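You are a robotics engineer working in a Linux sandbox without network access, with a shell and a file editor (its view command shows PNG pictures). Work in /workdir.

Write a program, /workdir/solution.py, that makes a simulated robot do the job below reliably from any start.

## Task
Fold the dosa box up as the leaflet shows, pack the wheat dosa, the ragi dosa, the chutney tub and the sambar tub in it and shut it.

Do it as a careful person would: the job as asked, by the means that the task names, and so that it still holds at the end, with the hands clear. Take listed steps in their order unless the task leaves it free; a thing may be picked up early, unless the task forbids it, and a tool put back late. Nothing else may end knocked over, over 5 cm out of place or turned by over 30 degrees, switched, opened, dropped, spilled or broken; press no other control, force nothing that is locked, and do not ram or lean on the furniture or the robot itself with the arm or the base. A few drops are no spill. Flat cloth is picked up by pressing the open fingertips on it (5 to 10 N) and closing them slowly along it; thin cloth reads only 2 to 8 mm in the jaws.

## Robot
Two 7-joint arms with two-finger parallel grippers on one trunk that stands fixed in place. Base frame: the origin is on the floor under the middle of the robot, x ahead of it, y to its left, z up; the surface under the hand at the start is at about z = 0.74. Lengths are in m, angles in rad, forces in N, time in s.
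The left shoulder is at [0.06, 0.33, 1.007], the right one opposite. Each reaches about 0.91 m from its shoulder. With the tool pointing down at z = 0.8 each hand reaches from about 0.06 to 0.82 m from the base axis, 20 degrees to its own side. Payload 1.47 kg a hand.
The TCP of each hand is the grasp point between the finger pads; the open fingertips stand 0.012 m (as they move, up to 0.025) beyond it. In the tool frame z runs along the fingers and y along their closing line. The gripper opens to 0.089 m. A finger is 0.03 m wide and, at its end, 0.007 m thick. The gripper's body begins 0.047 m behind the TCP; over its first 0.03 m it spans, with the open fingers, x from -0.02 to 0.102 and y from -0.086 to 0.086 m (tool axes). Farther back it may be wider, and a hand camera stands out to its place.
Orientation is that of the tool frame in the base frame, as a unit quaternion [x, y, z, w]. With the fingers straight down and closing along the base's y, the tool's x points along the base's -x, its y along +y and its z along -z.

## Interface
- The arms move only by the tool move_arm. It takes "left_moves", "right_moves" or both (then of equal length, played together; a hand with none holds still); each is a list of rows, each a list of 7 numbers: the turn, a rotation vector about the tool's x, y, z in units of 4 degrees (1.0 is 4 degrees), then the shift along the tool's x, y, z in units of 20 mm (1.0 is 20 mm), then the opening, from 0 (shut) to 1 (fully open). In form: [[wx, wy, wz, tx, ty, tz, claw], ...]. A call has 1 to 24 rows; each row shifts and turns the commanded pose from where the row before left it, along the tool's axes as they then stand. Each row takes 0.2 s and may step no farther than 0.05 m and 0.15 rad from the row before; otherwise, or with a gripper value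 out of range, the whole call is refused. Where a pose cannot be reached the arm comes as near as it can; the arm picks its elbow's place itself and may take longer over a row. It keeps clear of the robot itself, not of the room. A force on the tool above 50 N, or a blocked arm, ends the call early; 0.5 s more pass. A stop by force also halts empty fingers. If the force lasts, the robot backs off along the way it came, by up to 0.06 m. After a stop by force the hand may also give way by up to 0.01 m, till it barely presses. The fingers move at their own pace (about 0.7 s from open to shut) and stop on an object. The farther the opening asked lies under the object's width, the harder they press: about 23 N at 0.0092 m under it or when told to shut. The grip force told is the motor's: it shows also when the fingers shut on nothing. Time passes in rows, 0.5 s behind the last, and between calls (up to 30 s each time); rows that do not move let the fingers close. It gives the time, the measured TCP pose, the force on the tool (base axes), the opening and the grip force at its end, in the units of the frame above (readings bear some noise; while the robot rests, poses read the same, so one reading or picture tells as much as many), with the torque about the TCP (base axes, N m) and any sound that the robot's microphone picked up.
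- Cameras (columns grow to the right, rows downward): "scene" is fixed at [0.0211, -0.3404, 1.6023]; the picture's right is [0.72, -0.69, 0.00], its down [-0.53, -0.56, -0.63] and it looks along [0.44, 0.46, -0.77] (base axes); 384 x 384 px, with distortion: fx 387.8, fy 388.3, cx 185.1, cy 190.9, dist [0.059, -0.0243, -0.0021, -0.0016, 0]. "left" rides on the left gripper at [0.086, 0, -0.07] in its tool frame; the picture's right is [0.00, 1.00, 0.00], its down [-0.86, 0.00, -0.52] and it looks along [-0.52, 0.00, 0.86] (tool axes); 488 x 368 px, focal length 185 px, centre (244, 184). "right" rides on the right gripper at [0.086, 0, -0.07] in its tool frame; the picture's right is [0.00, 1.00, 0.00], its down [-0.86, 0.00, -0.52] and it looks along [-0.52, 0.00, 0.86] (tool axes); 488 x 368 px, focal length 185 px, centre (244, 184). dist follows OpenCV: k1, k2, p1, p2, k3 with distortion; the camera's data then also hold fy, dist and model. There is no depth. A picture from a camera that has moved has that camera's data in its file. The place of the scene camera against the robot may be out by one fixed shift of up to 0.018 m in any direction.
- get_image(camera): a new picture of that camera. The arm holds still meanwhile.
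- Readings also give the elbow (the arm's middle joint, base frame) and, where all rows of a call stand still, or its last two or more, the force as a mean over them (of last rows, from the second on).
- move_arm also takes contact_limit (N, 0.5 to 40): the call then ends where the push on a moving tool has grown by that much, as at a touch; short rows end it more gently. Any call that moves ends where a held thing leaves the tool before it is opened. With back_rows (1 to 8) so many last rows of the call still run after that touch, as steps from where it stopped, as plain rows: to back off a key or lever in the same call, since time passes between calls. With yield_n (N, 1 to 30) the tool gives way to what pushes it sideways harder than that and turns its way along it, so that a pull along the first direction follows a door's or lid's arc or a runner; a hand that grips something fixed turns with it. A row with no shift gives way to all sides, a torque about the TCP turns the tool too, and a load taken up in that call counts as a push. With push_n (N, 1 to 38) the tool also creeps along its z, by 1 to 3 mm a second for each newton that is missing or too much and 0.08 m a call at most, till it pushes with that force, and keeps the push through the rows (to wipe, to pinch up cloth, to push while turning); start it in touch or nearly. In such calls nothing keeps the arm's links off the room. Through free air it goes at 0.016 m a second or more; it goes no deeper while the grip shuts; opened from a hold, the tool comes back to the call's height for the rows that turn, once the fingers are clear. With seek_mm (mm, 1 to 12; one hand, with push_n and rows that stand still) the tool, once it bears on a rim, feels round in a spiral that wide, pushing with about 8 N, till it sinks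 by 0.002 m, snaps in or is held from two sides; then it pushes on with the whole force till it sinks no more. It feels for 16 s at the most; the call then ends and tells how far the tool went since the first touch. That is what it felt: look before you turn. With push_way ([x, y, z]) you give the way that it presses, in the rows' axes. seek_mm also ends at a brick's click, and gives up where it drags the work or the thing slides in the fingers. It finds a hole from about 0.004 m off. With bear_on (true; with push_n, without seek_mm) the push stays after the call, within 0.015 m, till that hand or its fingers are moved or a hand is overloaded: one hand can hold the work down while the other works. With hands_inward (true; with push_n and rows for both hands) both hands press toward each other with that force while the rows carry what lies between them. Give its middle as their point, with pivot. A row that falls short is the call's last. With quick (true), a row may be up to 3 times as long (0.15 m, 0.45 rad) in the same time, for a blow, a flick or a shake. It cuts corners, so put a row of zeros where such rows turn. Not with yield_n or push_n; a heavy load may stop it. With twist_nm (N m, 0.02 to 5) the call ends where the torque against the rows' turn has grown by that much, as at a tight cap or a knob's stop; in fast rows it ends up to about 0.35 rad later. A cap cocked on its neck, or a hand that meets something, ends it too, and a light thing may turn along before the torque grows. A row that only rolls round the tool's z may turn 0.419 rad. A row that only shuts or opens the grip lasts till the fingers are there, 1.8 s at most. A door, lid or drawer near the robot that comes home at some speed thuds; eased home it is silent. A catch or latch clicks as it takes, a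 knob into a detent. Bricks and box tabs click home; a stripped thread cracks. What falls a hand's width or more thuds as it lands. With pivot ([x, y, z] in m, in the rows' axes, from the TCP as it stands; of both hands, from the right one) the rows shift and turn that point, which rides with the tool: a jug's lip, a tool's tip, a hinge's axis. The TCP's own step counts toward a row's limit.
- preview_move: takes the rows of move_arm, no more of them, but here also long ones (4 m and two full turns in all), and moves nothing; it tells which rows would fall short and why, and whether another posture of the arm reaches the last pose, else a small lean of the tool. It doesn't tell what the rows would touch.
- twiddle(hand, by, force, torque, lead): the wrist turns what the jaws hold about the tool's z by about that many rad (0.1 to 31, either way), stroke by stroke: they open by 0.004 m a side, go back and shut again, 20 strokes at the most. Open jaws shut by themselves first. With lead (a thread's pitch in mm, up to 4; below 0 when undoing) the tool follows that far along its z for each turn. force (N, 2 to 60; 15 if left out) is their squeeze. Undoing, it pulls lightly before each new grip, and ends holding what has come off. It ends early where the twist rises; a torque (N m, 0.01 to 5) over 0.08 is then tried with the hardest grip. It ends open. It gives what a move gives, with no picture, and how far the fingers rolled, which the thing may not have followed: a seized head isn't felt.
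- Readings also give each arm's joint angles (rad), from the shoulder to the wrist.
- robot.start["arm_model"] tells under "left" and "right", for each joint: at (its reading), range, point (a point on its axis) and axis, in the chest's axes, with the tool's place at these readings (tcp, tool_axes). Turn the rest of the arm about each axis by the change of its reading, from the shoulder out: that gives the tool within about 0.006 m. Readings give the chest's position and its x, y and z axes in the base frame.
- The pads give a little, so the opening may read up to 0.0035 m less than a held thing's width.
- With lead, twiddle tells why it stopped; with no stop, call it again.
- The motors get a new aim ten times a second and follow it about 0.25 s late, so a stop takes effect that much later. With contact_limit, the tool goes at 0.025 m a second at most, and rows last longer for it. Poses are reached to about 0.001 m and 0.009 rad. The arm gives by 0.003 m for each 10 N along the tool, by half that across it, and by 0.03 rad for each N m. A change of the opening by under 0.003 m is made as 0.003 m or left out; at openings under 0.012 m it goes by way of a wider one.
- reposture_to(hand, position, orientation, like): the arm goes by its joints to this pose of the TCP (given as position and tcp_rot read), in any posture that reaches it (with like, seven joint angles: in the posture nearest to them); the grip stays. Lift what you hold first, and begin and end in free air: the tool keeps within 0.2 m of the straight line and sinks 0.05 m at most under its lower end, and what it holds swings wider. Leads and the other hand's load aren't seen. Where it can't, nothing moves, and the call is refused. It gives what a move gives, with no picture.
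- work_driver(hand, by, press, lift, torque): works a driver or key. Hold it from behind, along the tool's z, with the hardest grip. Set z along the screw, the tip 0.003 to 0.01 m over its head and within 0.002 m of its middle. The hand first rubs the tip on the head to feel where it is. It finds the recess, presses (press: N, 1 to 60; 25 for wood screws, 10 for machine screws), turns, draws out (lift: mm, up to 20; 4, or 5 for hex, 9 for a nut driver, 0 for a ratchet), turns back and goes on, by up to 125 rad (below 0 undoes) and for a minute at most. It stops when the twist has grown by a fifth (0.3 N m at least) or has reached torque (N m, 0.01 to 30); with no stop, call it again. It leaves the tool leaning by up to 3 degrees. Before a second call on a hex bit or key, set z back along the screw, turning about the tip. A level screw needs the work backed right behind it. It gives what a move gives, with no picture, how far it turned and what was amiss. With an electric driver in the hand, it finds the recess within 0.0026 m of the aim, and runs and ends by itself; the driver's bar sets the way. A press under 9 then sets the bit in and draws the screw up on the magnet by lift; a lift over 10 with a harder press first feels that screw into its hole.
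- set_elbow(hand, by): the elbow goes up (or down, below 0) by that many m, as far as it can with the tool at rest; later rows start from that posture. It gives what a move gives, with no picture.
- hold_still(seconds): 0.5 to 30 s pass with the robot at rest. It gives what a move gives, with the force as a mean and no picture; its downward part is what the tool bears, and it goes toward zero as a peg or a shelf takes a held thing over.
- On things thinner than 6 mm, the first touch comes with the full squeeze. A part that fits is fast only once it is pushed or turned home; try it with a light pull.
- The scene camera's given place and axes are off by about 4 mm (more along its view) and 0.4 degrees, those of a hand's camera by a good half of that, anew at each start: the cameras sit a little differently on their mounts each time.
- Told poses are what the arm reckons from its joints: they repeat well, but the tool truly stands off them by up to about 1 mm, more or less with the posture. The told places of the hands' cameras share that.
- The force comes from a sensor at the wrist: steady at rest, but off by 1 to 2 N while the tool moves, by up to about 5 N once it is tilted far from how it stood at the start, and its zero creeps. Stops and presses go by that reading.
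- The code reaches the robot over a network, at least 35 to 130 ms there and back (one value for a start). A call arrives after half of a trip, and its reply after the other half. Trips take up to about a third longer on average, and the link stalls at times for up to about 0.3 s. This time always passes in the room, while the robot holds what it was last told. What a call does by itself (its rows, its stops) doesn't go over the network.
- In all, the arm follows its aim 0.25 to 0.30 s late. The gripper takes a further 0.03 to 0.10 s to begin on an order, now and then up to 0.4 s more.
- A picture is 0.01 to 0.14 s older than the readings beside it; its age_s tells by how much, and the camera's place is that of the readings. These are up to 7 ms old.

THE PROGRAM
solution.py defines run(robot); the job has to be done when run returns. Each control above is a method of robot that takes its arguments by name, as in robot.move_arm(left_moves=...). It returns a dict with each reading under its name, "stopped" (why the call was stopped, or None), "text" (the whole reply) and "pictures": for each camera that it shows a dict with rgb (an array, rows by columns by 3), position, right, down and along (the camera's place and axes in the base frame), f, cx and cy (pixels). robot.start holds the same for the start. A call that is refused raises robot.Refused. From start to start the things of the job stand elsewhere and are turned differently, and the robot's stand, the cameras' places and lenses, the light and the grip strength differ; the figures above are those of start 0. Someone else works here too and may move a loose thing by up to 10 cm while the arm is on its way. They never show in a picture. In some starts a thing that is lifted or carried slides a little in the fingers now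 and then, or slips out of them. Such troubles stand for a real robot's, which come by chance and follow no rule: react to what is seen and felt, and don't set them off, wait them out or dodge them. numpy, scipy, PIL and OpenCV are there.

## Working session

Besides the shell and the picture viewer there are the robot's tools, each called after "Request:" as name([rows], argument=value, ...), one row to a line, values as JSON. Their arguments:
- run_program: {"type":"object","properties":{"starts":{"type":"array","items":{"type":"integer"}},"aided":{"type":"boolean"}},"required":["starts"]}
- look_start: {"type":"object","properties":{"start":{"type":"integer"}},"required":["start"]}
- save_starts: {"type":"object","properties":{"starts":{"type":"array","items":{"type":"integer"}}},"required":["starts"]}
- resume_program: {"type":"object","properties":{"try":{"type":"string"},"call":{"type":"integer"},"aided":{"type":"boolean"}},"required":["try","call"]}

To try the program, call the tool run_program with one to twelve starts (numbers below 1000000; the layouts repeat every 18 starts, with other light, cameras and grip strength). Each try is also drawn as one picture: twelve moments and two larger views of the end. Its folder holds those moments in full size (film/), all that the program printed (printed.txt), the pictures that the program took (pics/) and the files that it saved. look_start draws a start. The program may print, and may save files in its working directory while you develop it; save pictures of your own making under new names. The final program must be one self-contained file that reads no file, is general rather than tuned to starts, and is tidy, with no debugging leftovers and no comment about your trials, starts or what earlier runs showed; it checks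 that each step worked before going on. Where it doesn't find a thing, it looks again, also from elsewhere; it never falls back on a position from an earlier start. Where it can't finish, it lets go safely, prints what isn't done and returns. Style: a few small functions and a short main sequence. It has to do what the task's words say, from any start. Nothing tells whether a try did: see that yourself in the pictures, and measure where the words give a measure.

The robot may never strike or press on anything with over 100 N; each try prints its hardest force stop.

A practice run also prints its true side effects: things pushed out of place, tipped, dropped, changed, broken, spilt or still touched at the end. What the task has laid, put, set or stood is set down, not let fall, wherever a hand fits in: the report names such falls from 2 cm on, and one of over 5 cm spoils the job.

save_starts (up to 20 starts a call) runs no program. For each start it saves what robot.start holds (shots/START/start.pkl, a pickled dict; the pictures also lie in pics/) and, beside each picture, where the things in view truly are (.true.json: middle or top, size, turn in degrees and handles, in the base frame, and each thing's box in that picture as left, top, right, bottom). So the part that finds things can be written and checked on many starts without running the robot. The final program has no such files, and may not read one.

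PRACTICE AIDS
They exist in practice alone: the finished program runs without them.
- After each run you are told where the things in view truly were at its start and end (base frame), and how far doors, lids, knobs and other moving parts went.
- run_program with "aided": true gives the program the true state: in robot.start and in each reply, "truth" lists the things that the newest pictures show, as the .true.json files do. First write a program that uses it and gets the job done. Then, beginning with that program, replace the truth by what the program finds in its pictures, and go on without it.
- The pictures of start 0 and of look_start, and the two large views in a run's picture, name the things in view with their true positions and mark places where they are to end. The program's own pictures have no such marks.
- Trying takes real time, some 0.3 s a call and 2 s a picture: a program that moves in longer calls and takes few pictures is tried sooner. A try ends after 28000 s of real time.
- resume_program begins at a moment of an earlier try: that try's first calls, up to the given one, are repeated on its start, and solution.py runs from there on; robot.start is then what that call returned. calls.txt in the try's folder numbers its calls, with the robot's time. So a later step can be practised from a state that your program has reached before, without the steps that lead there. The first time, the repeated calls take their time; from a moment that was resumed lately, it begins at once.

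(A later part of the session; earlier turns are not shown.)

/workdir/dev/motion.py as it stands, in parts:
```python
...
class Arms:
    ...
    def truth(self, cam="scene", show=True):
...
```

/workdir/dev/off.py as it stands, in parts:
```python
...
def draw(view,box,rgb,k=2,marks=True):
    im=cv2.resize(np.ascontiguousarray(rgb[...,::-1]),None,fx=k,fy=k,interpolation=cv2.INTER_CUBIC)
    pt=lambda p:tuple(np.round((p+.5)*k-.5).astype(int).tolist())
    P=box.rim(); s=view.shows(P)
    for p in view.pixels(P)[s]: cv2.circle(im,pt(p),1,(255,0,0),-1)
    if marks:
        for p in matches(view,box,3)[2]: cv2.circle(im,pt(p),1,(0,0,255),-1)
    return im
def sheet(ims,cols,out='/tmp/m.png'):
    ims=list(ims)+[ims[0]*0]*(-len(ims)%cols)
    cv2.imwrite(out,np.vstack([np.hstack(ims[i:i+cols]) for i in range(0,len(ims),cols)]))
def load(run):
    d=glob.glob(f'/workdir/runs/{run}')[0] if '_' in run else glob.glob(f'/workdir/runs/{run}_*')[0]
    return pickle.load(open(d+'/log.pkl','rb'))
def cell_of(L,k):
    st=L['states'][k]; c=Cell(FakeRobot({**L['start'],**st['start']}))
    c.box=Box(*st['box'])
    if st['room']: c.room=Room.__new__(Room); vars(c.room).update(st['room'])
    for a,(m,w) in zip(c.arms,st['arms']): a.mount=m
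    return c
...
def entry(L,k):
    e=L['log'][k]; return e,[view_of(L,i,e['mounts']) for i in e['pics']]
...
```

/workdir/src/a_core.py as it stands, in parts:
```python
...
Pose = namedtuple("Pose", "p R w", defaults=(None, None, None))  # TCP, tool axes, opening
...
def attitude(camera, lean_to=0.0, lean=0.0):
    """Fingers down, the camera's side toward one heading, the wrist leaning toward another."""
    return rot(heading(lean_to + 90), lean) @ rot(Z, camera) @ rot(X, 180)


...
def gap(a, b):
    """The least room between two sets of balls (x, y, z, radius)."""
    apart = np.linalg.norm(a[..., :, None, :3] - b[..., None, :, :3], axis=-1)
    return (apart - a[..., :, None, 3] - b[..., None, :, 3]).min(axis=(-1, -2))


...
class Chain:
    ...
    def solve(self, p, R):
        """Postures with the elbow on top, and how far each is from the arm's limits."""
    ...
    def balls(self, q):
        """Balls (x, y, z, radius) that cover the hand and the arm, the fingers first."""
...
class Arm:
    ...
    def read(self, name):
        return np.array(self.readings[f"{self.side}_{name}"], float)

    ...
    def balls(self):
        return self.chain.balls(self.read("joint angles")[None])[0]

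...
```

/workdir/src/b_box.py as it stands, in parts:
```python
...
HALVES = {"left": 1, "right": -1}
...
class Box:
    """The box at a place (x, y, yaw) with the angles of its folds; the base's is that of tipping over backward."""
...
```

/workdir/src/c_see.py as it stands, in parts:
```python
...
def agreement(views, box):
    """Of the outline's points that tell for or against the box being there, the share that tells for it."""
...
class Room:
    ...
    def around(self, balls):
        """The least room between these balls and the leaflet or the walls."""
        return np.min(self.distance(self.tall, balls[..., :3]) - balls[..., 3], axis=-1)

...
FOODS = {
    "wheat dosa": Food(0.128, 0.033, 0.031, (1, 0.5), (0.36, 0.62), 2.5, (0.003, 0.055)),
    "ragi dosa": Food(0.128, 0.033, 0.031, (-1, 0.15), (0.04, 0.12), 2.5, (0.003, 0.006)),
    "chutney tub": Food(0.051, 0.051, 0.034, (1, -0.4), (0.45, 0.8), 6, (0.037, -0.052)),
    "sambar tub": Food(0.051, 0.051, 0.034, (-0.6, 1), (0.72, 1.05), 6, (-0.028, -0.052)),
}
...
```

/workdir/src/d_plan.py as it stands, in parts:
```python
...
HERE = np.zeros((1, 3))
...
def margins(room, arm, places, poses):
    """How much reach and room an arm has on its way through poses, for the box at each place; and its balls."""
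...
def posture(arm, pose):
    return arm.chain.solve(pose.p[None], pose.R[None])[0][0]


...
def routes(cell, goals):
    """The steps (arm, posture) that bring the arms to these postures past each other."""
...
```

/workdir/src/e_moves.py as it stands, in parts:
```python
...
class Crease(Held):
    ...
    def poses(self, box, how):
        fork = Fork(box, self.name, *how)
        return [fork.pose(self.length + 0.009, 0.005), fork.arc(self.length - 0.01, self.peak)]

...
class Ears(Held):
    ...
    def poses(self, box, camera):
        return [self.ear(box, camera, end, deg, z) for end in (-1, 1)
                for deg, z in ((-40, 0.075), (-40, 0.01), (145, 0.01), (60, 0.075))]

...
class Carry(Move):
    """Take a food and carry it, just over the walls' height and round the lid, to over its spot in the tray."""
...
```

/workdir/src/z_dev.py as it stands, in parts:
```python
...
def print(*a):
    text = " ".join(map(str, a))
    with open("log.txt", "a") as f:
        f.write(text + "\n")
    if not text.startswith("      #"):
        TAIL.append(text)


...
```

Request:
run_program(starts=[0,3,8,9], aided=true)

```text
start 0: the program ran to its end; ended at 865 s after 474 calls; force stops 0; side effects: sambar tub was let fall 4 cm into its place; picture: runs/052_start0/film.png
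truly, at the start (base frame, m): dosa box middle [0.447, 0.21, 0.741], turned -105.0 degrees; wheat dosa middle [0.412, -0.051, 0.765], turned -161.0 degrees; dosa box inside top [0.448, 0.209, 0.743], turned -105.0 degrees; ragi dosa middle [0.431, -0.118, 0.765], turned -166.0 degrees; chutney tub middle [0.501, -0.195, 0.767], turned -164.0 degrees; sambar tub middle [0.414, -0.221, 0.767], turned -164.0 degrees; dosa box left back ear middle [0.586, 0.302, 0.741], turned to 0.0 degrees (shut 90.0, open 0.0); dosa box back wall middle [0.554, 0.181, 0.741], turned to -0.0 degrees (shut 90.0, open 0.0); dosa box left lid wing middle [0.688, 0.264, 0.741], turned to 0.0 degrees (shut 90.0, open 0.0); dosa box lid middle [0.656, 0.154, 0.741], turned to 0.0 degrees (shut 90.0, open 0.0); dosa box left side middle [0.479, 0.331, 0.741], turned to 0.0 degrees (shut 90.0, open 0.0); parts board middle [0.438, -0.141, 0.745], turned -164.0 degrees; dosa box right back ear middle [0.521, 0.06, 0.741], turned to 0.0 degrees (shut 90.0, open 0.0); dosa box lid flap middle [0.753, 0.127, 0.741], turned to 0.0 degrees (shut 90.0, open 0.0); dosa box right lid wing middle [0.629, 0.041, 0.741], turned to 0.0 degrees (shut 90.0, open 0.0); dosa box right side middle [0.414, 0.088, 0.741], turned to 0.0 degrees (shut 90.0, open 0.0)
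truly, at the end (base frame, m): dosa box inside top [0.333, 0.176, 0.743], turned -70.0 degrees; sambar tub middle [0.349, 0.046, 0.757], turned 8.0 degrees; dosa box wall top middle [0.253, 0.147, 0.79], turned to 89.5 degrees (shut 90.0, open 0.0); dosa box lid middle [0.338, 0.178, 0.787], turned to 94.0 degrees (shut 90.0, open 0.0); dosa box back wall middle [0.414, 0.206, 0.766], turned to 87.9 degrees (shut 90.0, open 0.0); dosa box front wall middle [0.25, 0.146, 0.766], turned to 89.4 degrees (shut 90.0, open 0.0); dosa box inner wall middle [0.257, 0.148, 0.766], turned to 89.6 degrees (shut 90.0, open 0.0); dosa box lid flap middle [0.261, 0.15, 0.764], turned to 85.8 degrees (shut 90.0, open 0.0); dosa box right lid wing middle [0.369, 0.086, 0.768], turned to 88.0 degrees (shut 90.0, open 0.0); dosa box left side middle [0.297, 0.271, 0.766], turned to 90.1 degrees (shut 90.0, open 0.0); dosa box right side middle [0.366, 0.081, 0.766], turned to 90.8 degrees (shut 90.0, open 0.0); parts board middle [0.438, -0.141, 0.745], turned -164.0 degrees
truly, parts that move: dosa box left back ear turns from 90 (shut) to 0 (open) degrees: 0 at the start, -35.5 to 146.6 on the way, 89.5 at the end; dosa box back wall turns from 90 (shut) to 0 (open) degrees: -0 at the start, -0.1 to 90.5 on the way, 87.9 at the end; dosa box left lid wing turns from 90 (shut) to 0 (open) degrees: 0 at the start, 0 to 152 on the way, 88.6 at the end; dosa box lid turns from 90 (shut) to 0 (open) degrees: 0 at the start, -1.2 to 94 on the way, 94 at the end; dosa box left side turns from 90 (shut) to 0 (open) degrees: 0 at the start, 0 to 148.5 on the way, 90.1 at the end; dosa box right back ear turns from 90 (shut) to 0 (open) degrees: 0 at the start, -36.7 to 145.8 on the way,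 89.5 at the end; dosa box lid flap turns from 90 (shut) to 0 (open) degrees: 0 at the start, 0 to 124.8 on the way, 85.8 at the end; dosa box right lid wing turns from 90 (shut) to 0 (open) degrees: 0 at the start, 0 to 149.7 on the way, 88 at the end
   !! track the box is not where it was
Trying again: the box is not where it was
Trying again: the hands cannot get at the box
Trying again: the fingers did not get hold of the side wall
== finished (#474 t865) mounts [array([ 2. ,  1.9,  1.7,  2.9,  0.2, -1.8]), array([0.8, 1.3, 0.8, 0.7, 1.8, 2.4])]

start 3: the program ran to its end; ended at 763 s after 427 calls; force stops 0; side effects: none; picture: runs/052_start3/film.png
truly, at the start (base frame, m): dosa box middle [0.475, 0.211, 0.741], turned -91.0 degrees; wheat dosa middle [0.352, -0.209, 0.765], turned -15.0 degrees; dosa box inside top [0.476, 0.211, 0.743], turned -91.0 degrees; ragi dosa middle [0.374, -0.143, 0.765], turned -20.0 degrees; chutney tub middle [0.359, -0.039, 0.767], turned -18.0 degrees; sambar tub middle [0.445, -0.067, 0.767], turned -18.0 degrees; dosa box right side middle [0.473, 0.085, 0.741], turned to 0.0 degrees (shut 90.0, open 0.0); dosa box front wall middle [0.364, 0.212, 0.741], turned to -0.0 degrees (shut 90.0, open 0.0); dosa box right front ear middle [0.361, 0.086, 0.741], turned to -0.0 degrees (shut 90.0, open 0.0); parts board middle [0.381, -0.12, 0.745], turned -18.0 degrees; dosa box wall top middle [0.337, 0.212, 0.741], turned to -0.0 degrees (shut 90.0, open 0.0); dosa box inner wall middle [0.31, 0.212, 0.741], turned to -0.0 degrees (shut 90.0, open 0.0); dosa box back wall middle [0.585, 0.209, 0.741], turned to -0.0 degrees (shut 90.0, open 0.0); dosa box right back ear middle [0.583, 0.084,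 0.741], turned to 0.0 degrees (shut 90.0, open 0.0); dosa box left side middle [0.476, 0.336, 0.741], turned to 0.0 degrees (shut 90.0, open 0.0); dosa box left front ear middle [0.364, 0.337, 0.741], turned to -0.0 degrees (shut 90.0, open 0.0)
truly, at the end (base frame, m): dosa box inside top [0.349, 0.193, 0.743], turned -68.0 degrees; dosa box wall top middle [0.27, 0.162, 0.79], turned to 89.9 degrees (shut 90.0, open 0.0); dosa box lid middle [0.353, 0.195, 0.788], turned to 91.4 degrees (shut 90.0, open 0.0); dosa box back wall middle [0.428, 0.225, 0.766], turned to 89.4 degrees (shut 90.0, open 0.0); dosa box front wall middle [0.267, 0.161, 0.766], turned to 89.4 degrees (shut 90.0, open 0.0); dosa box lid flap middle [0.277, 0.165, 0.767], turned to 88.7 degrees (shut 90.0, open 0.0); dosa box inner wall middle [0.274, 0.163, 0.766], turned to 89.3 degrees (shut 90.0, open 0.0); dosa box right front ear middle [0.297, 0.095, 0.766], turned to 89.6 degrees (shut 90.0, open 0.0); dosa box left lid wing middle [0.314, 0.285, 0.77], turned to 87.9 degrees (shut 90.0, open 0.0); dosa box right lid wing middle [0.386, 0.103, 0.77], turned to 87.8 degrees (shut 90.0, open 0.0); dosa box left side middle [0.31, 0.287, 0.766], turned to 89.2 degrees (shut 90.0, open 0.0); dosa box right side middle [0.385, 0.098, 0.766], turned to 89.9 degrees (shut 90.0, open 0.0); parts board middle [0.381, -0.12, 0.745], turned -18.0 degrees
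truly, parts that move: dosa box right side turns from 90 (shut) to 0 (open) degrees: 0 at the start, 0 to 147.9 on the way, 89.9 at the end; dosa box front wall turns from 90 (shut) to 0 (open) degrees: -0 at the start, -0 to 90.6 on the way, 89.4 at the end; dosa box right front ear turns from 90 (shut) to 0 (open) degrees: -0 at the start, -33.3 to 146.4 on the way, 89.6 at the end; dosa box wall top turns from 90 (shut) to 0 (open) degrees: -0 at the start, -0 to 97.6 on the way, 89.9 at the end; dosa box inner wall turns from 90 (shut) to 0 (open) degrees: -0 at the start, -0 to 109.7 on the way, 89.3 at the end; dosa box back wall turns from 90 (shut) to 0 (open) degrees: -0 at the start, -0.4 to 90.5 on the way, 89.4 at the end; dosa box right back ear turns from 90 (shut) to 0 (open) degrees: 0 at the start, -33.3 to 151 on the way, 89.5 at the end; dosa box left side turns from 90 (shut) to 0 (open) degrees: 0 at the start, 0 to 148.8 on the way, 89.2 at the end
== finished (#427 t763) mounts [array([ 1.3, -1.6, -2.4, -3.8,  1.6,  1.4]), array([ 1.1,  2.8, -2.9,  1.9, -0.9, -1.2])]

start 8: the program ran to its end; ended at 74 s after 42 calls; force stops 0; side effects: none; picture: runs/052_start8/film.png
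truly, at the start (base frame, m): dosa box middle [0.388, 0.205, 0.741], turned -97.0 degrees; wheat dosa middle [0.36, -0.097, 0.765], turned -105.0 degrees; dosa box inside top [0.389, 0.204, 0.743], turned -97.0 degrees; ragi dosa middle [0.427, -0.118, 0.765], turned -110.0 degrees; chutney tub middle [0.53, -0.104, 0.767], turned -108.0 degrees; sambar tub middle [0.502, -0.19, 0.767], turned -108.0 degrees; dosa box back wall middle [0.498, 0.191, 0.741], turned to -0.0 degrees (shut 90.0, open 0.0); dosa box right side middle [0.372, 0.08, 0.741], turned to 0.0 degrees (shut 90.0, open 0.0); dosa box left side middle [0.403, 0.329, 0.741], turned to 0.0 degrees (shut 90.0, open 0.0); dosa box front wall middle [0.278, 0.218, 0.741], turned to -0.0 degrees (shut 90.0, open 0.0); dosa box right back ear middle [0.481, 0.066, 0.741], turned to 0.0 degrees (shut 90.0, open 0.0); dosa box left back ear middle [0.513, 0.315, 0.741], turned to 0.0 degrees (shut 90.0, open 0.0); dosa box wall top middle [0.251, 0.222, 0.741], turned to -0.0 degrees (shut 90.0, open 0.0); dosa box lid middle [0.602, 0.178, 0.741], turned to 0.0 degrees (shut 90.0, open 0.0); dosa box right front ear middle [0.261, 0.094, 0.741], turned to -0.0 degrees (shut 90.0, open 0.0); dosa box left front ear middle [0.292, 0.343, 0.741], turned to -0.0 degrees (shut 90.0, open 0.0)
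truly, at the end (base frame, m): dosa box middle [0.387, 0.203, 0.742], turned -97.0 degrees; wheat dosa middle [0.36, -0.097, 0.765], turned -105.0 degrees; dosa box inside top [0.389, 0.202, 0.743], turned -97.0 degrees; ragi dosa middle [0.427, -0.118, 0.765], turned -110.0 degrees; chutney tub middle [0.53, -0.104, 0.767], turned -108.0 degrees; dosa box right side middle [0.371, 0.078, 0.742], turned to 0.0 degrees (shut 90.0, open 0.0); dosa box back wall middle [0.497, 0.189, 0.742], turned to 0.0 degrees (shut 90.0, open 0.0); dosa box left side middle [0.4, 0.305, 0.766], turned to 86.5 degrees (shut 90.0, open 0.0); dosa box front wall middle [0.277, 0.217, 0.742], turned to 0.0 degrees (shut 90.0, open 0.0); dosa box right back ear middle [0.48, 0.064, 0.742], turned to 0.0 degrees (shut 90.0, open 0.0); dosa box right front ear middle [0.26, 0.092, 0.742], turned to 0.0 degrees (shut 90.0, open 0.0); dosa box left front ear middle [0.29, 0.326, 0.765], turned to -15.3 degrees (shut 90.0, open 0.0); dosa box wall top middle [0.25, 0.22, 0.742], turned to -0.0 degrees (shut 90.0, open 0.0); dosa box left back ear middle [0.509, 0.298, 0.765], turned to -15.3 degrees (shut 90.0, open 0.0); dosa box inner wall middle [0.223, 0.223, 0.742], turned to -0.0 degrees (shut 90.0, open 0.0); dosa box lid middle [0.601, 0.175, 0.742], turned to -0.0 degrees (shut 90.0, open 0.0)
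truly, parts that move: dosa box back wall turns from 90 (shut) to 0 (open) degrees: -0 at the start, -0 to -0 on the way, 0 at the end; dosa box right side turns from 90 (shut) to 0 (open) degrees: 0 at the start, 0 to 0 on the way, 0 at the end; dosa box left side turns from 90 (shut) to 0 (open) degrees: 0 at the start, 0 to 148.1 on the way, 86.5 at the end; dosa box front wall turns from 90 (shut) to 0 (open) degrees: -0 at the start, -0 to -0 on the way, 0 at the end; dosa box right back ear turns from 90 (shut) to 0 (open) degrees: 0 at the start, 0 to 0 on the way, 0 at the end; dosa box left back ear turns from 90 (shut) to 0 (open) degrees: 0 at the start, -35.1 to 0 on the way, -15.3 at the end; dosa box wall top turns from 90 (shut) to 0 (open) degrees: -0 at the start, -0 to -0 on the way, -0 at the end; dosa box lid turns from 90 (shut) to 0 (open) degrees: 0 at the start, 0 to 0 on the way, -0 at the end
   !! survey the robot refused a call (it found no way there; nothing moved)
STOPPED: the robot refused a call (it found no way there; nothing moved)

start 9: the program ran to its end; ended at 623 s after 320 calls; force stops 0; side effects: none; picture: runs/052_start9/film.png
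truly, at the start (base frame, m): dosa box middle [0.432, 0.204, 0.741], turned -92.0 degrees; wheat dosa middle [0.488, -0.228, 0.765], turned 17.0 degrees; dosa box inside top [0.434, 0.203, 0.743], turned -92.0 degrees; ragi dosa middle [0.472, -0.16, 0.765], turned 12.0 degrees; chutney tub middle [0.406, -0.08, 0.767], turned 14.0 degrees; sambar tub middle [0.493, -0.058, 0.767], turned 14.0 degrees; dosa box back wall middle [0.543, 0.2, 0.741], turned to -0.0 degrees (shut 90.0, open 0.0); parts board middle [0.466, -0.137, 0.745], turned 14.0 degrees; dosa box left back ear middle [0.546, 0.325, 0.741], turned to 0.0 degrees (shut 90.0, open 0.0); dosa box left side middle [0.436, 0.329, 0.741], turned to 0.0 degrees (shut 90.0, open 0.0); dosa box right back ear middle [0.538, 0.074, 0.741], turned to 0.0 degrees (shut 90.0, open 0.0); dosa box right side middle [0.428, 0.078, 0.741], turned to 0.0 degrees (shut 90.0, open 0.0); dosa box lid middle [0.648, 0.196, 0.741], turned to 0.0 degrees (shut 90.0, open 0.0); dosa box front wall middle [0.321, 0.207, 0.741], turned to -0.0 degrees (shut 90.0, open 0.0); dosa box left lid wing middle [0.655, 0.312, 0.741], turned to 0.0 degrees (shut 90.0, open 0.0); dosa box right lid wing middle [0.647, 0.081, 0.741], turned to 0.0 degrees (shut 90.0, open 0.0)
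truly, at the end (base frame, m): dosa box middle [0.35, 0.183, 0.741], turned -70.0 degrees; wheat dosa middle [0.485, -0.233, 0.765], turned 21.0 degrees; dosa box inside top [0.351, 0.183, 0.743], turned -70.0 degrees; ragi dosa middle [0.465, -0.166, 0.765], turned 15.0 degrees; chutney tub middle [0.394, -0.09, 0.767], turned 17.0 degrees; sambar tub middle [0.48, -0.063, 0.767], turned 17.0 degrees; dosa box right side middle [0.385, 0.088, 0.766], turned to 89.9 degrees (shut 90.0, open 0.0); dosa box right front ear middle [0.296, 0.086, 0.766], turned to 89.6 degrees (shut 90.0, open 0.0); dosa box right back ear middle [0.456, 0.142, 0.765], turned to 84.9 degrees (shut 90.0, open 0.0); dosa box wall top middle [0.271, 0.154, 0.79], turned to 88.9 degrees (shut 90.0, open 0.0); dosa box inner wall middle [0.275, 0.155, 0.766], turned to 90.2 degrees (shut 90.0, open 0.0); dosa box front wall middle [0.268, 0.153, 0.766], turned to 89.4 degrees (shut 90.0, open 0.0); dosa box right lid wing middle [0.563, 0.157, 0.825], turned to 87.0 degrees (shut 90.0, open 0.0); dosa box back wall middle [0.45, 0.22, 0.754], turned to 31.2 degrees (shut 90.0, open 0.0); dosa box left back ear middle [0.404, 0.283, 0.766], turned to 83.5 degrees (shut 90.0, open 0.0); dosa box lid middle [0.535, 0.251, 0.808], turned to -0.9 degrees (shut 90.0, open 0.0)
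truly, parts that move: dosa box back wall turns from 90 (shut) to 0 (open) degrees: -0 at the start, -0 to 87.8 on the way, 31.2 at the end; dosa box left back ear turns from 90 (shut) to 0 (open) degrees: 0 at the start, -34.9 to 146.3 on the way, 83.5 at the end; dosa box left side turns from 90 (shut) to 0 (open) degrees: 0 at the start, 0 to 148.4 on the way, 89.1 at the end; dosa box right back ear turns from 90 (shut) to 0 (open) degrees: 0 at the start, -31 to 145.2 on the way, 84.9 at the end; dosa box right side turns from 90 (shut) to 0 (open) degrees: 0 at the start, 0 to 147.4 on the way, 89.9 at the end; dosa box lid turns from 90 (shut) to 0 (open) degrees: 0 at the start, -0.9 to 0 on the way, -0.9 at the end; dosa box front wall turns from 90 (shut) to 0 (open) degrees: -0 at the start, -0 to 90.6 on the way, 89.4 at the end; dosa box left lid wing turns from 90 (shut) to 0 (open) degrees: 0 at the start, 0 to 151.4 on the way, 88.2 at the end
Trying again: the hand cannot get at the food
Trying again: the hand cannot get at the food
Trying again: the hand cannot get at the food
Trying again: the hand cannot get at the food
Trying again: the hand cannot get at the food
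STOPPED: the wheat dosa does not get into the box
```

```bash
cd /workdir && awk '/== 6/{f=1} f' runs/052_start0/log.txt | grep -v "^      #" | sed 's/ fw 90.*bw/ bw/; s/ ls 9.*//; s/array//' | cut -c1-190; echo; tail -4 runs/052_start8/log.txt | cut -c1-420; echo; awk '/== 6/{f=1} f' runs/052_start9/log.txt | grep -v "^      #" | sed 's/ fw 90.*bw/ bw/; s/ ls 9.*//; s/array//' | cut -c1-190 | head -10
```

```text
== 6 pack the food (#310 t605)
  #316 t615 survey[41] (0.471 0.326 -62.1) err [-0.2  0.2 -0.1] TIP 0 bw 29/30 l 1/-1 f 66/66
  #320 t628 track[42] (0.471 0.326 -62.2) err [-0.1  0.1 -0.2] TIP 0 fw 89/89 wt 88/90 iw 91/90 bw 30/30 l 0/-1 f 66
 > Slide [ 0.3436  0.1613 15.8793]: left (-1, 0) aid None  (#320)
  #326 t638 track[43] (0.343 0.160 15.7) err [-0.  -0.8 -0.3] TIP 0 fw 89/89 wt 88/90 iw 91/90 bw 31/30 l 0 f 66
  #327 food[44] wheat dosa (([ 0.412, -0.055,  0.75 ]), 19) true ([0.411, -0.051, 0.765], -161.0, 0)
  #334 food[45] wheat dosa (([ 0.416, -0.051,  0.75 ]), 17) true ([0.411, -0.051, 0.765], -161.0, 0)
  #341 t662 track[46] (0.341 0.163 15.9) err [-1.3  2.2 -0.1] TIP 0 fw 93/89 wt 88/90 iw 91/90 bw 31/30 l -0 f 66
  #346 t668 track[47] (0.342 0.164 15.8) err [ 0.1  2.7 -0.2] TIP 0 fw 91/89 wt 88/90 iw 91/90 bw 30/30 l -1 f 66
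  #347 food[48] wheat dosa (([0.33 , 0.22 , 0.743]), 15) true ([0.332, 0.219, 0.758], 16.0, 0)
  #348 food[49] ragi dosa None true ([0.431, -0.118, 0.765], -166.0, 0)
  #352 food[50] ragi dosa (([ 0.429, -0.117,  0.75 ]), 15) true ([0.431, -0.118, 0.765], -166.0, 0)
  #356 food[51] ragi dosa (([ 0.427, -0.117,  0.75 ]), 14) true ([0.431, -0.118, 0.765], -166.0, 0)
  #362 t687 track[52] (0.342 0.162 15.8) err [-1.   1.3 -0.2] TIP 0 fw 92/89 wt 88/90 iw 91/90 bw 30/30 l -1 f 66
  #367 t693 track[53] (0.342 0.163 15.8) err [-0.1  2.  -0.2] TIP 0 fw 91/89 wt 88/90 iw 91/90 bw 30/30 l -1 f 66
  #368 food[54] ragi dosa (([0.345, 0.171, 0.743]), 16) true ([0.346, 0.169, 0.758], -164.0, 0)
  #369 food[55] chutney tub None true ([0.501, -0.195, 0.767], -164.0, 0)
  #373 food[56] chutney tub None true ([0.501, -0.195, 0.767], -164.0, 0)
  #375 food[57] chutney tub None true ([0.501, -0.195, 0.767], -164.0, 0)
  #379 t706 survey[58] (0.343 0.161 15.6) err [ 0.6  0.2 -0.4] TIP 0 fw 89 wt 88/90 iw 90/90 bw 30/30 l -1/-1 f 67/66
  #379 food[59] chutney tub (([ 0.504, -0.2  ,  0.75 ]), 125) true ([0.501, -0.195, 0.767], -164.0, 0)
  #384 food[60] chutney tub (([ 0.504, -0.193,  0.75 ]), 3) true ([0.501, -0.195, 0.767], -164.0, 0)
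  #391 t726 track[61] (0.342 0.162 15.0) err [-0.8  1.7 -1. ] TIP 0 fw 89/89 wt 88/90 iw 90/90 bw 31/30 l -1 f 67
  #396 t732 track[62] (0.343 0.162 15.5) err [-0.1  1.4 -0.5] TIP 0 fw 92/89 wt 88/90 iw 90/90 bw 31/30 l -2/-1 f 67
  #397 food[63] chutney tub (([0.391, 0.124, 0.743]), 55) true ([0.39, 0.121, 0.76], -121.0, 0)
  #398 food[64] sambar tub None true ([0.414, -0.221, 0.767], -164.0, 0)
  #402 food[65] sambar tub (([ 0.417, -0.22 ,  0.75 ]), 144) true ([0.414, -0.221, 0.767], -164.0, 0)
  #406 food[66] sambar tub (([ 0.417, -0.223,  0.75 ]), 24) true ([0.414, -0.221, 0.767], -164.0, 0)
   !! track the box is not where it was
  #413 t757 track[67] (0.343 0.162 15.5) err [-13.9 -67.4   9.5] TIP 0 fw 92/89 wt 88/90 iw 90/90 bw 31/30 l -2 f 67
Trying again: the box is not where it was
  #416 food[68] sambar tub (([0.329, 0.101, 0.743]), 105) true ([0.33, 0.098, 0.757], 13.0, 0)
== 7 shut the lid (#416 t759)
  #421 t766 track[69] (0.339 0.232 5.4) err [ 1.4  0.8 -0.6] TIP 0 fw 92/89 wt 88/90 iw 90/90 bw 31 l -1/-1 f 66/66
Trying again: the hands cannot get at the box
  #425 t772 survey[70] (0.338 0.231 5.4) err [-0.1  0.1 -0.6] TIP 0 bw 27 l 3/-1 f 65/66
  #427 t772 survey[71] (0.338 0.231 5.4) err [ 0.5  0.1 -0.6] TIP 0 fw 89/89 wt 87/90 iw 90/90 bw 27 l 3/-1 f 65/66
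  #431 t790 track[72] (0.338 0.231 5.5) err [-0.1 -0.4 -0.5] TIP 0 bw 28/30 l 2/-1 f 65
 > Slide [ 0.3385  0.1787 20.4051]: left (-1, 0) aid None  (#431)
Trying again: the fingers did not get hold of the side wall
  #441 t807 survey[73] (0.335 0.239 5.3) err [ 0.7 -0.2  0.3] TIP 0 fw 89 wt 86/90 iw 90/90 bw 27/30 l 2/-1 f 65/66
  #445 t817 track[74] (0.334 0.239 5.1) err [ 0.3 -0.4  0.1] TIP 0 fw 89/89 wt 86/90 iw 90/90 bw 29/30 l 1/-1 f 65
 > Slide [ 0.3385  0.1787 20.4051]: left (1, 0) aid None  (#445)
  #451 t825 track[75] (0.337 0.178 20.4) err [-0.8 -0.5  0.4] TIP 0 fw 89/89 wt 86/90 iw 90/90 bw 30/30 l 1 f 65
  #457 t835 track[76] (0.338 0.180 20.2) err [0.4 1.2 0.2] TIP 0 fw 89/89 wt 86/90 iw 90/90 bw 29 l 0/-1 f 66/66
 > Shut : left -90 aid 180  (#457)
  #459 t838 track[77] (0.338 0.180 20.2) err [0.5 1.1 0.2] TIP 0 fw 89/89 wt 86/90 iw 90/90 bw 29 l 0/-1 f 66/66
  #474 t865 track[78] (0.331 0.177 20.0) err [0.6 0.6 0. ] TIP 0 fw 89/89 wt 86/90 iw 90/90 bw 88/88 l 96/94 f 90/86
== finished (#474 t865) mounts [([ 2. ,  1.9,  1.7,  2.9,  0.2, -1.8]), array([0.8, 1.3, 0.8, 0.7, 1.8, 2.4])]

   #42 REFUSED reposture_to it found no way there; nothing moved {'hand': 'left', 'position': [0.36999999999999983, 0.19999999999999982, 1.0800000000000003], 'orientation': [1.5070598211192484e-17, 1.0, 1.9054457246237278e-17, -4.7640466616494544e-17], 'like': [0.3968782620210458, -0.48175265267888134, 0.0, 2.1736266326195084, 2.098361243740854e-05, 1.4497465113278034, -2.7451487633731606]}
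   !! survey the robot refused a call (it found no way there; nothing moved)
  #42 t74 survey[5] (0.388 0.201 -7.3)  ls 88 lfe -19 lbe -13
STOPPED: the robot refused a call (it found no way there; nothing moved)

== 6 pack the food (#298 t590)
  #304 t600 survey[39] (0.468 0.347 -63.8) err [-0.1 -1.1  0.2] TIP 0 fw 88 wt 88/89 iw 90 bw 30/31 l 0/-1 f 68/66
  #308 t612 track[40] (0.468 0.347 -64.1) err [-1.  -1.1 -0.1] TIP 0 fw 89/89 wt 88/89 iw 90/90 bw 31/31 l -0/-1 f 68
 > Slide [ 0.3479  0.1816 20.1884]: left (-1, 0) aid None  (#308)
  #314 t622 track[41] (0.350 0.182 20.0) err [-0.7 -0.6  0. ] TIP 0 fw 89/89 wt 88/89 iw 90/90 bw 32/31 l -0 f 68
  #315 food[42] wheat dosa (([ 0.485, -0.234,  0.75 ]), 20) true ([0.485, -0.233, 0.765], 21.0, 0)
Trying again: the hand cannot get at the food
  #316 food[43] wheat dosa (([ 0.486, -0.233,  0.75 ]), 19) true ([0.485, -0.233, 0.765], 21.0, 0)
Trying again: the hand cannot get at the food
  #317 food[44] wheat dosa (([ 0.485, -0.233,  0.75 ]), 19) true ([0.485, -0.233, 0.765], 21.0, 0)
```

View /workdir/runs/052_start3/film.png

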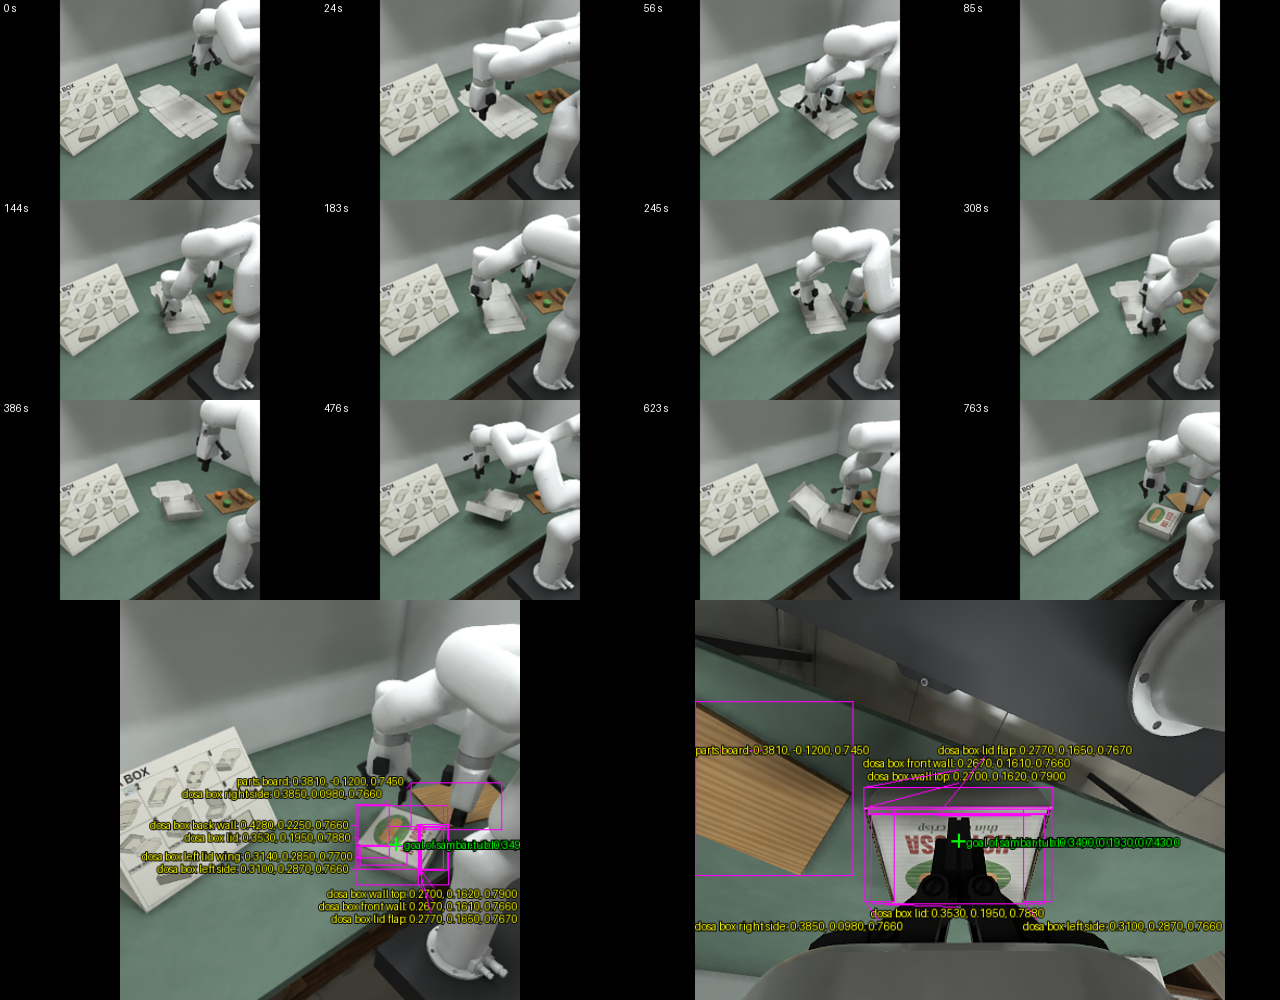

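```bash
cd /workdir && awk '/#385 /{f=1} /== 7/{f=0} f' runs/052_start0/log.txt | sed 's/ TIP.*//' | cut -c1-130; cat > /tmp/a.py <<'E'
exec(open('dev/off.py').read())
L=load('052_start0'); ims=[]
for k in (61,62,65,66,67,68):
    e,(v,)=entry(L,k); b=Box(*e['prior']); ims.append(draw(v,b,v.rgb,k=1,marks=False)); print(k,v.truth.get('dosa box',{}).get('centre'), agreement([v],b))
sheet(ims,3)
E
python /tmp/a.py
```

```text
      #385 r [  60.  -385.2   37.5] [ 0.5 -0.1 -0.2] w 70.1 g 0.1 o [-0. -1.  0.]
      #386 r [  59.7 -385.3   37.2] [ 0.  -0.2 -0.4] w 53.9 g 0.1 o [-0. -1.  0.]
      #387 r [  59.7 -385.3   37.2] [ 0.1 -0.  -0.2] w 50.8 g 0.3 o [-0. -1.  0.]
      #388 r [  59.7 -385.2   37.3] [ 0.   0.  -0.1] w 49.6 g 2.3 o [-1. -1.  0.]
      #389 r [  59.7 -385.2   37.5] [-0.1 -0.2  0.2] w 49.3 g 6.9 o [-0. -1.  0.]
      #390 r [ 38.7 -52.5  82.5] [ 0.1 -0.3 -1.1] w 49.3 g 6.6 o [-0. -1.  0.]
  #391 t726 track[61] (0.342 0.162 15.0) err [-0.8  1.7 -1. ]
      #392 r [ 39.6 -52.   41. ] [ 0.4 -0.2 -0.5] w 49.3 g 6.4 o [-0. -1.  0.]
      #393 r [ 39.2 -52.1  30.3] [ 0.2 -0.3  0. ] w 49.3 g 7.2 o [-0. -1.  0.]
      #394 r [ 39.2 -52.1  30.2] [ 0.2 -0.1 -0.3] w 57.3 g 0.0 o [-0. -1.  0.]
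      #395 r [ 39.  -53.  159.4] [ 0.3 -0.3 -0.2] w 57.3 g 0.0 o [-0. -1.  0.]
  #396 t732 track[62] (0.343 0.162 15.5) err [-0.1  1.4 -0.5]
  #397 food[63] chutney tub (array([0.391, 0.124, 0.743]), 55) true ([0.39, 0.121, 0.76], -121.0, 0)
  #398 food[64] sambar tub None true ([0.414, -0.221, 0.767], -164.0, 0)
      #399 r [ 39.  -52.2 194.2] [ 0.1 -0.1 -0.4] w 57.3 g 0.1 o [-0. -1.  0.]
      #401 r [   6.1 -312.6  199.8] [ 0.   0.  -0.4] w 0.0 g 18.5 o [-0. -1.  0.]
  #402 food[65] sambar tub (array([ 0.417, -0.22 ,  0.75 ]), 144) true ([0.414, -0.221, 0.767], -164.0, 0)
      #404 r [ -30.1 -388.7  194.2] [ 0.  -0.2 -0.3] w 70.1 g 0.1 o [-0. -1.  0.]
      #405 r [ -31.  -388.7   91.7] [ 0.3 -0.2 -0.4] w 70.1 g 0.0 o [-0. -1.  0.]
  #406 food[66] sambar tub (array([ 0.417, -0.223,  0.75 ]), 24) true ([0.414, -0.221, 0.767], -164.0, 0)
      #407 r [ -31.9 -391.9   36.7] [ 0.3 -0.2 -0.4] w 70.1 g 0.0 o [-0. -1.  0.]
      #408 r [ -31.9 -391.9   36.8] [ 0.1 -0.2 -0.3] w 53.9 g 0.1 o [-0. -1.  0.]
      #409 r [ -31.9 -391.9   36.8] [ 0.2 -0.1 -0.3] w 51.2 g 0.0 o [-0. -1.  0.]
      #410 r [ -31.9 -391.9   37. ] [ 0.4 -0.3 -0.3] w 50.5 g 17.5 o [-0. -1.  0.]
      #411 r [ -29.  -165.2   81.9] [ 0.1 -0.4 -1. ] w 50.5 g 17.0 o [-0. -1.  0.]
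      #412 r [-27.4 -52.2  82.1] [-0.  -0.5 -0.7] w 50.5 g 16.8 o [-0. -1.  0.]
   !! track the box is not where it was
  #413 t757 track[67] (0.343 0.162 15.5) err [-13.9 -67.4   9.5]
Trying again: the box is not where it was
      #414 r [-27.1 -52.   82.3] [ 0.3  0.  -0.4] w 70.4 g 0.1 o [-0. -1.  0.]
      #415 r [-27.3 -53.6 159.6] [ 0.2 -0.7 -0.7] w 70.4 g 0.1 o [ 0. -1.  0.]
  #416 food[68] sambar tub (array([0.329, 0.101, 0.743]), 105) true ([0.33, 0.098, 0.757], 13.0, 0)
61 [0.343, 0.161, 0.741] 0.475
62 [0.343, 0.161, 0.741] 0.8961038961038961
65 [0.343, 0.161, 0.741] 0.813953488372093
66 [0.343, 0.161, 0.741] 0.0
67 [0.338, 0.231, 0.741] 0.03225806451612903
68 [0.338, 0.231, 0.741] 0.028846153846153848
```

View /tmp/m.png

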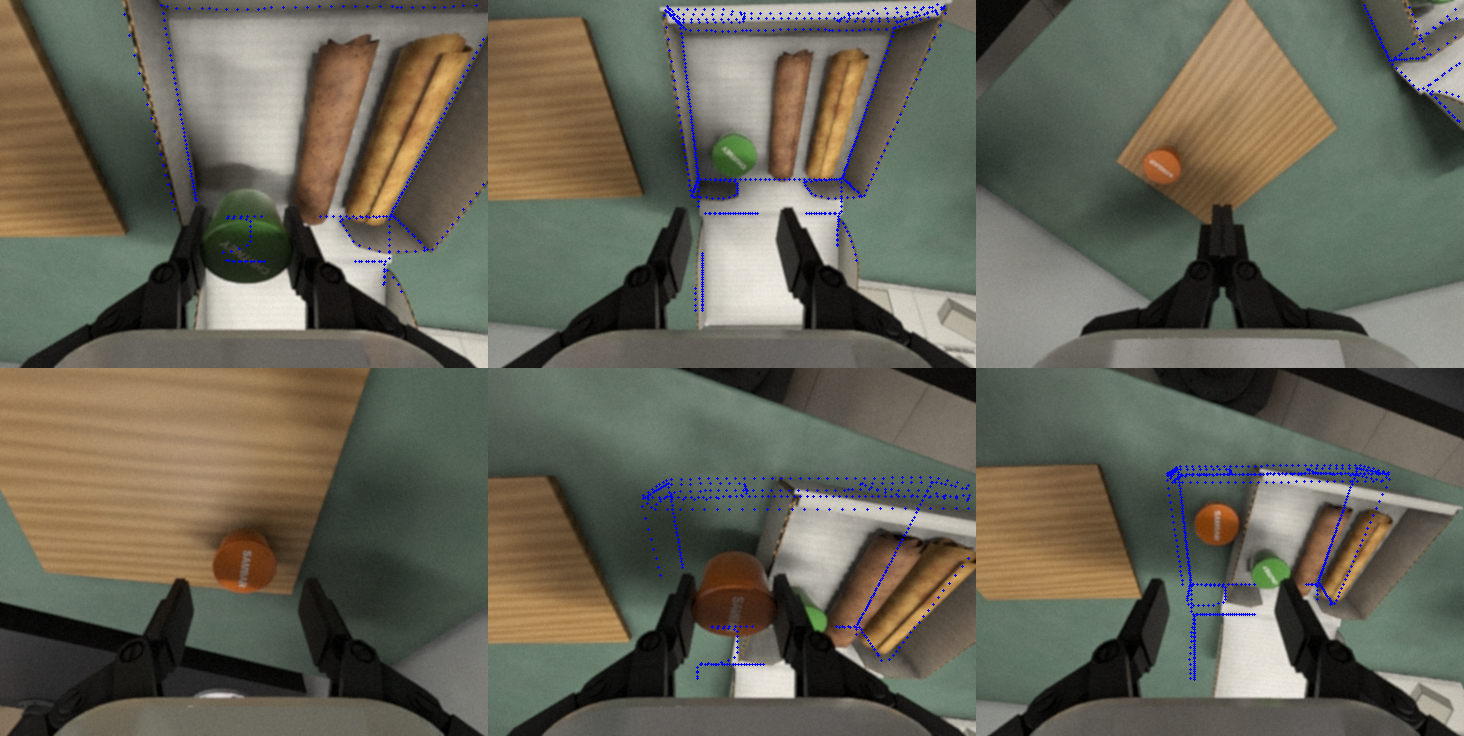

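```bash
cd /workdir && tail -9 runs/052_start8/log.txt | head -6 | cut -c1-150; cat > /tmp/a.py <<'E'
exec(open('dev/off.py').read())
L=load('052_start8'); r=L['pics'][-1]['readings']
for s in HALVES: print(s,r[s+'_joint angles'],r[s+'_position'])
print(np.array(L['start']['arm_model']['left']['range']).T)
L=load('052_start9'); c=cell_of(L,6); c.box=Box(*L['log'][41]['post']); arm=c.arms[1]
m=Carry(arm,c.box,FOODS['wheat dosa'],np.array([.485,-.234,.75]),20)
for how in m.ways:
    P=m.poses(c.box,how); q,lim=arm.chain.solve(np.array([p.p for p in P]),np.array([p.R for p in P]))
    print(how,margins(c.room,arm,HERE,P)[0],lim,q[:,6],c.room.around(arm.chain.balls(q)))
E
python /tmp/a.py; grep -n "reposture" runs/052_start8/calls.txt | tail -3
```

```text
      #35 l [ 34.3 162.2  80.9] [0.2 0.3 0.2] w 49.6 g 0.1 o [-2. -4. 34.]
      #36 l [ 34.8 162.8 160.3] [0.1 0.3 0.1] w 49.6 g 0.0 o [-1. -4. 33.]
      #37 r [  2.7 -49.1  66.4] [-0.3  0.4  0.6] w 0.0 g 16.3 o [0. 0. 0.]
      #38 r [  3.3 -49.  159.6] [-0.1 -0.2  0.7] w 0.0 g 16.6 o [0. 0. 0.]
  #40 t72 track[4] (0.388 0.201 -7.3) err [ 0.8 -1.9 -0.1] ls 88/86 lfe -19/-15 lbe -13/-15
   #42 REFUSED reposture_to it found no way there; nothing moved {'hand': 'left', 'position': [0.36999999999999983, 0.19999999999999982, 1.08000000000
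left [-0.106, -0.19, 0.023, 2.449, 0.009, 0.887, 1.347] [0.4435, 0.3613, 0.9]
right [0.88, 0.396, 0.021, 1.745, 0.3, 0.958, 1.641] [0.3847, 0.1554, 0.8999]
[[-3.05433 -2.02458 -3.05433 -0.05236 -3.05433 -1.65806 -3.05433]
 [ 3.05433  2.05949  3.05433  3.15905  3.05433  3.10669  3.05433]]
200 [-1.00404853] [-0.00404702 -0.00404768  0.01346708  0.0595815   0.07837065] [ 3.01464347  3.01464789 -2.89788277 -2.59045334 -2.3709475 ] [0.19482992 0.19444109 0.23489691 0.23777427 0.23777427]
20 [-0.95960515] [0.04039485 0.06095577 0.06318228 0.0595815  0.07837065] [-0.12684916 -0.12684472  1.81438261 -2.59045334 -2.3709475 ] [0.19484069 0.19446013 0.23488832 0.23777427 0.23777427]
17:17 32.6 s reposture_to
18:18 34.2 s reposture_to
41:41 74.2 s reposture_to
```

```bash
cd /workdir && cat > /tmp/a.py <<'E'
exec(open('dev/off.py').read())
L=load('052_start8'); r=L['pics'][-1]['readings']
c=cell_of(L,1); c.box=Box(*L['log'][4]['post']); c.arms[0].readings.update(r)
goals={arm: posture(arm,Pose(np.array([.37, HALVES[arm.side] * .2, 1.08]), attitude(180), 0.0)) for arm in c.arms}
now={a:a.read('joint angles') for a in c.arms}
for arm,q in routes(c,goals):
    path=np.linspace(now[arm],q,12); B=arm.chain.balls(path); o=arm.other.chain.balls(now[arm.other][None])[0]
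    print(arm.side,q.round(2),(gap(B,o)*1000).round(), 'own',(gap(B[:,:7],B[:,[7,8,20,21]])*1000).round()); now[arm]=q
E
python /tmp/a.py; grep -h -c REFUSED runs/0[45]*/log.txt | tr '\n' ' '
```

```text
left [-0.11 -0.6   0.    2.57  0.    1.17  1.35] [106. 108. 110. 113. 113. 114. 115. 117. 119. 121. 123. 125.] own [245. 239. 233. 226. 218. 210. 202. 194. 186. 178. 170. 162.]
left [ 0.4  -0.48  0.    2.17  0.    1.45 -2.75] [125. 101.  79.  63.  54.  34.  -4. -20.  -7.  -1. -15. -15.] own [162. 173. 188. 206. 213. 208. 203. 202. 207. 216. 211. 194.]
right [ 0.4  -0.48  0.    2.17  0.    1.45 -2.74] [-15.  -0.  21.  43.  68.  79.  75.  90. 126. 177. 224. 250.] own [393. 384. 375. 364. 351. 337. 323. 297. 277. 263. 232. 194.]
0 0 0 0 0 0 0 0 0 0 0 1 0 
```

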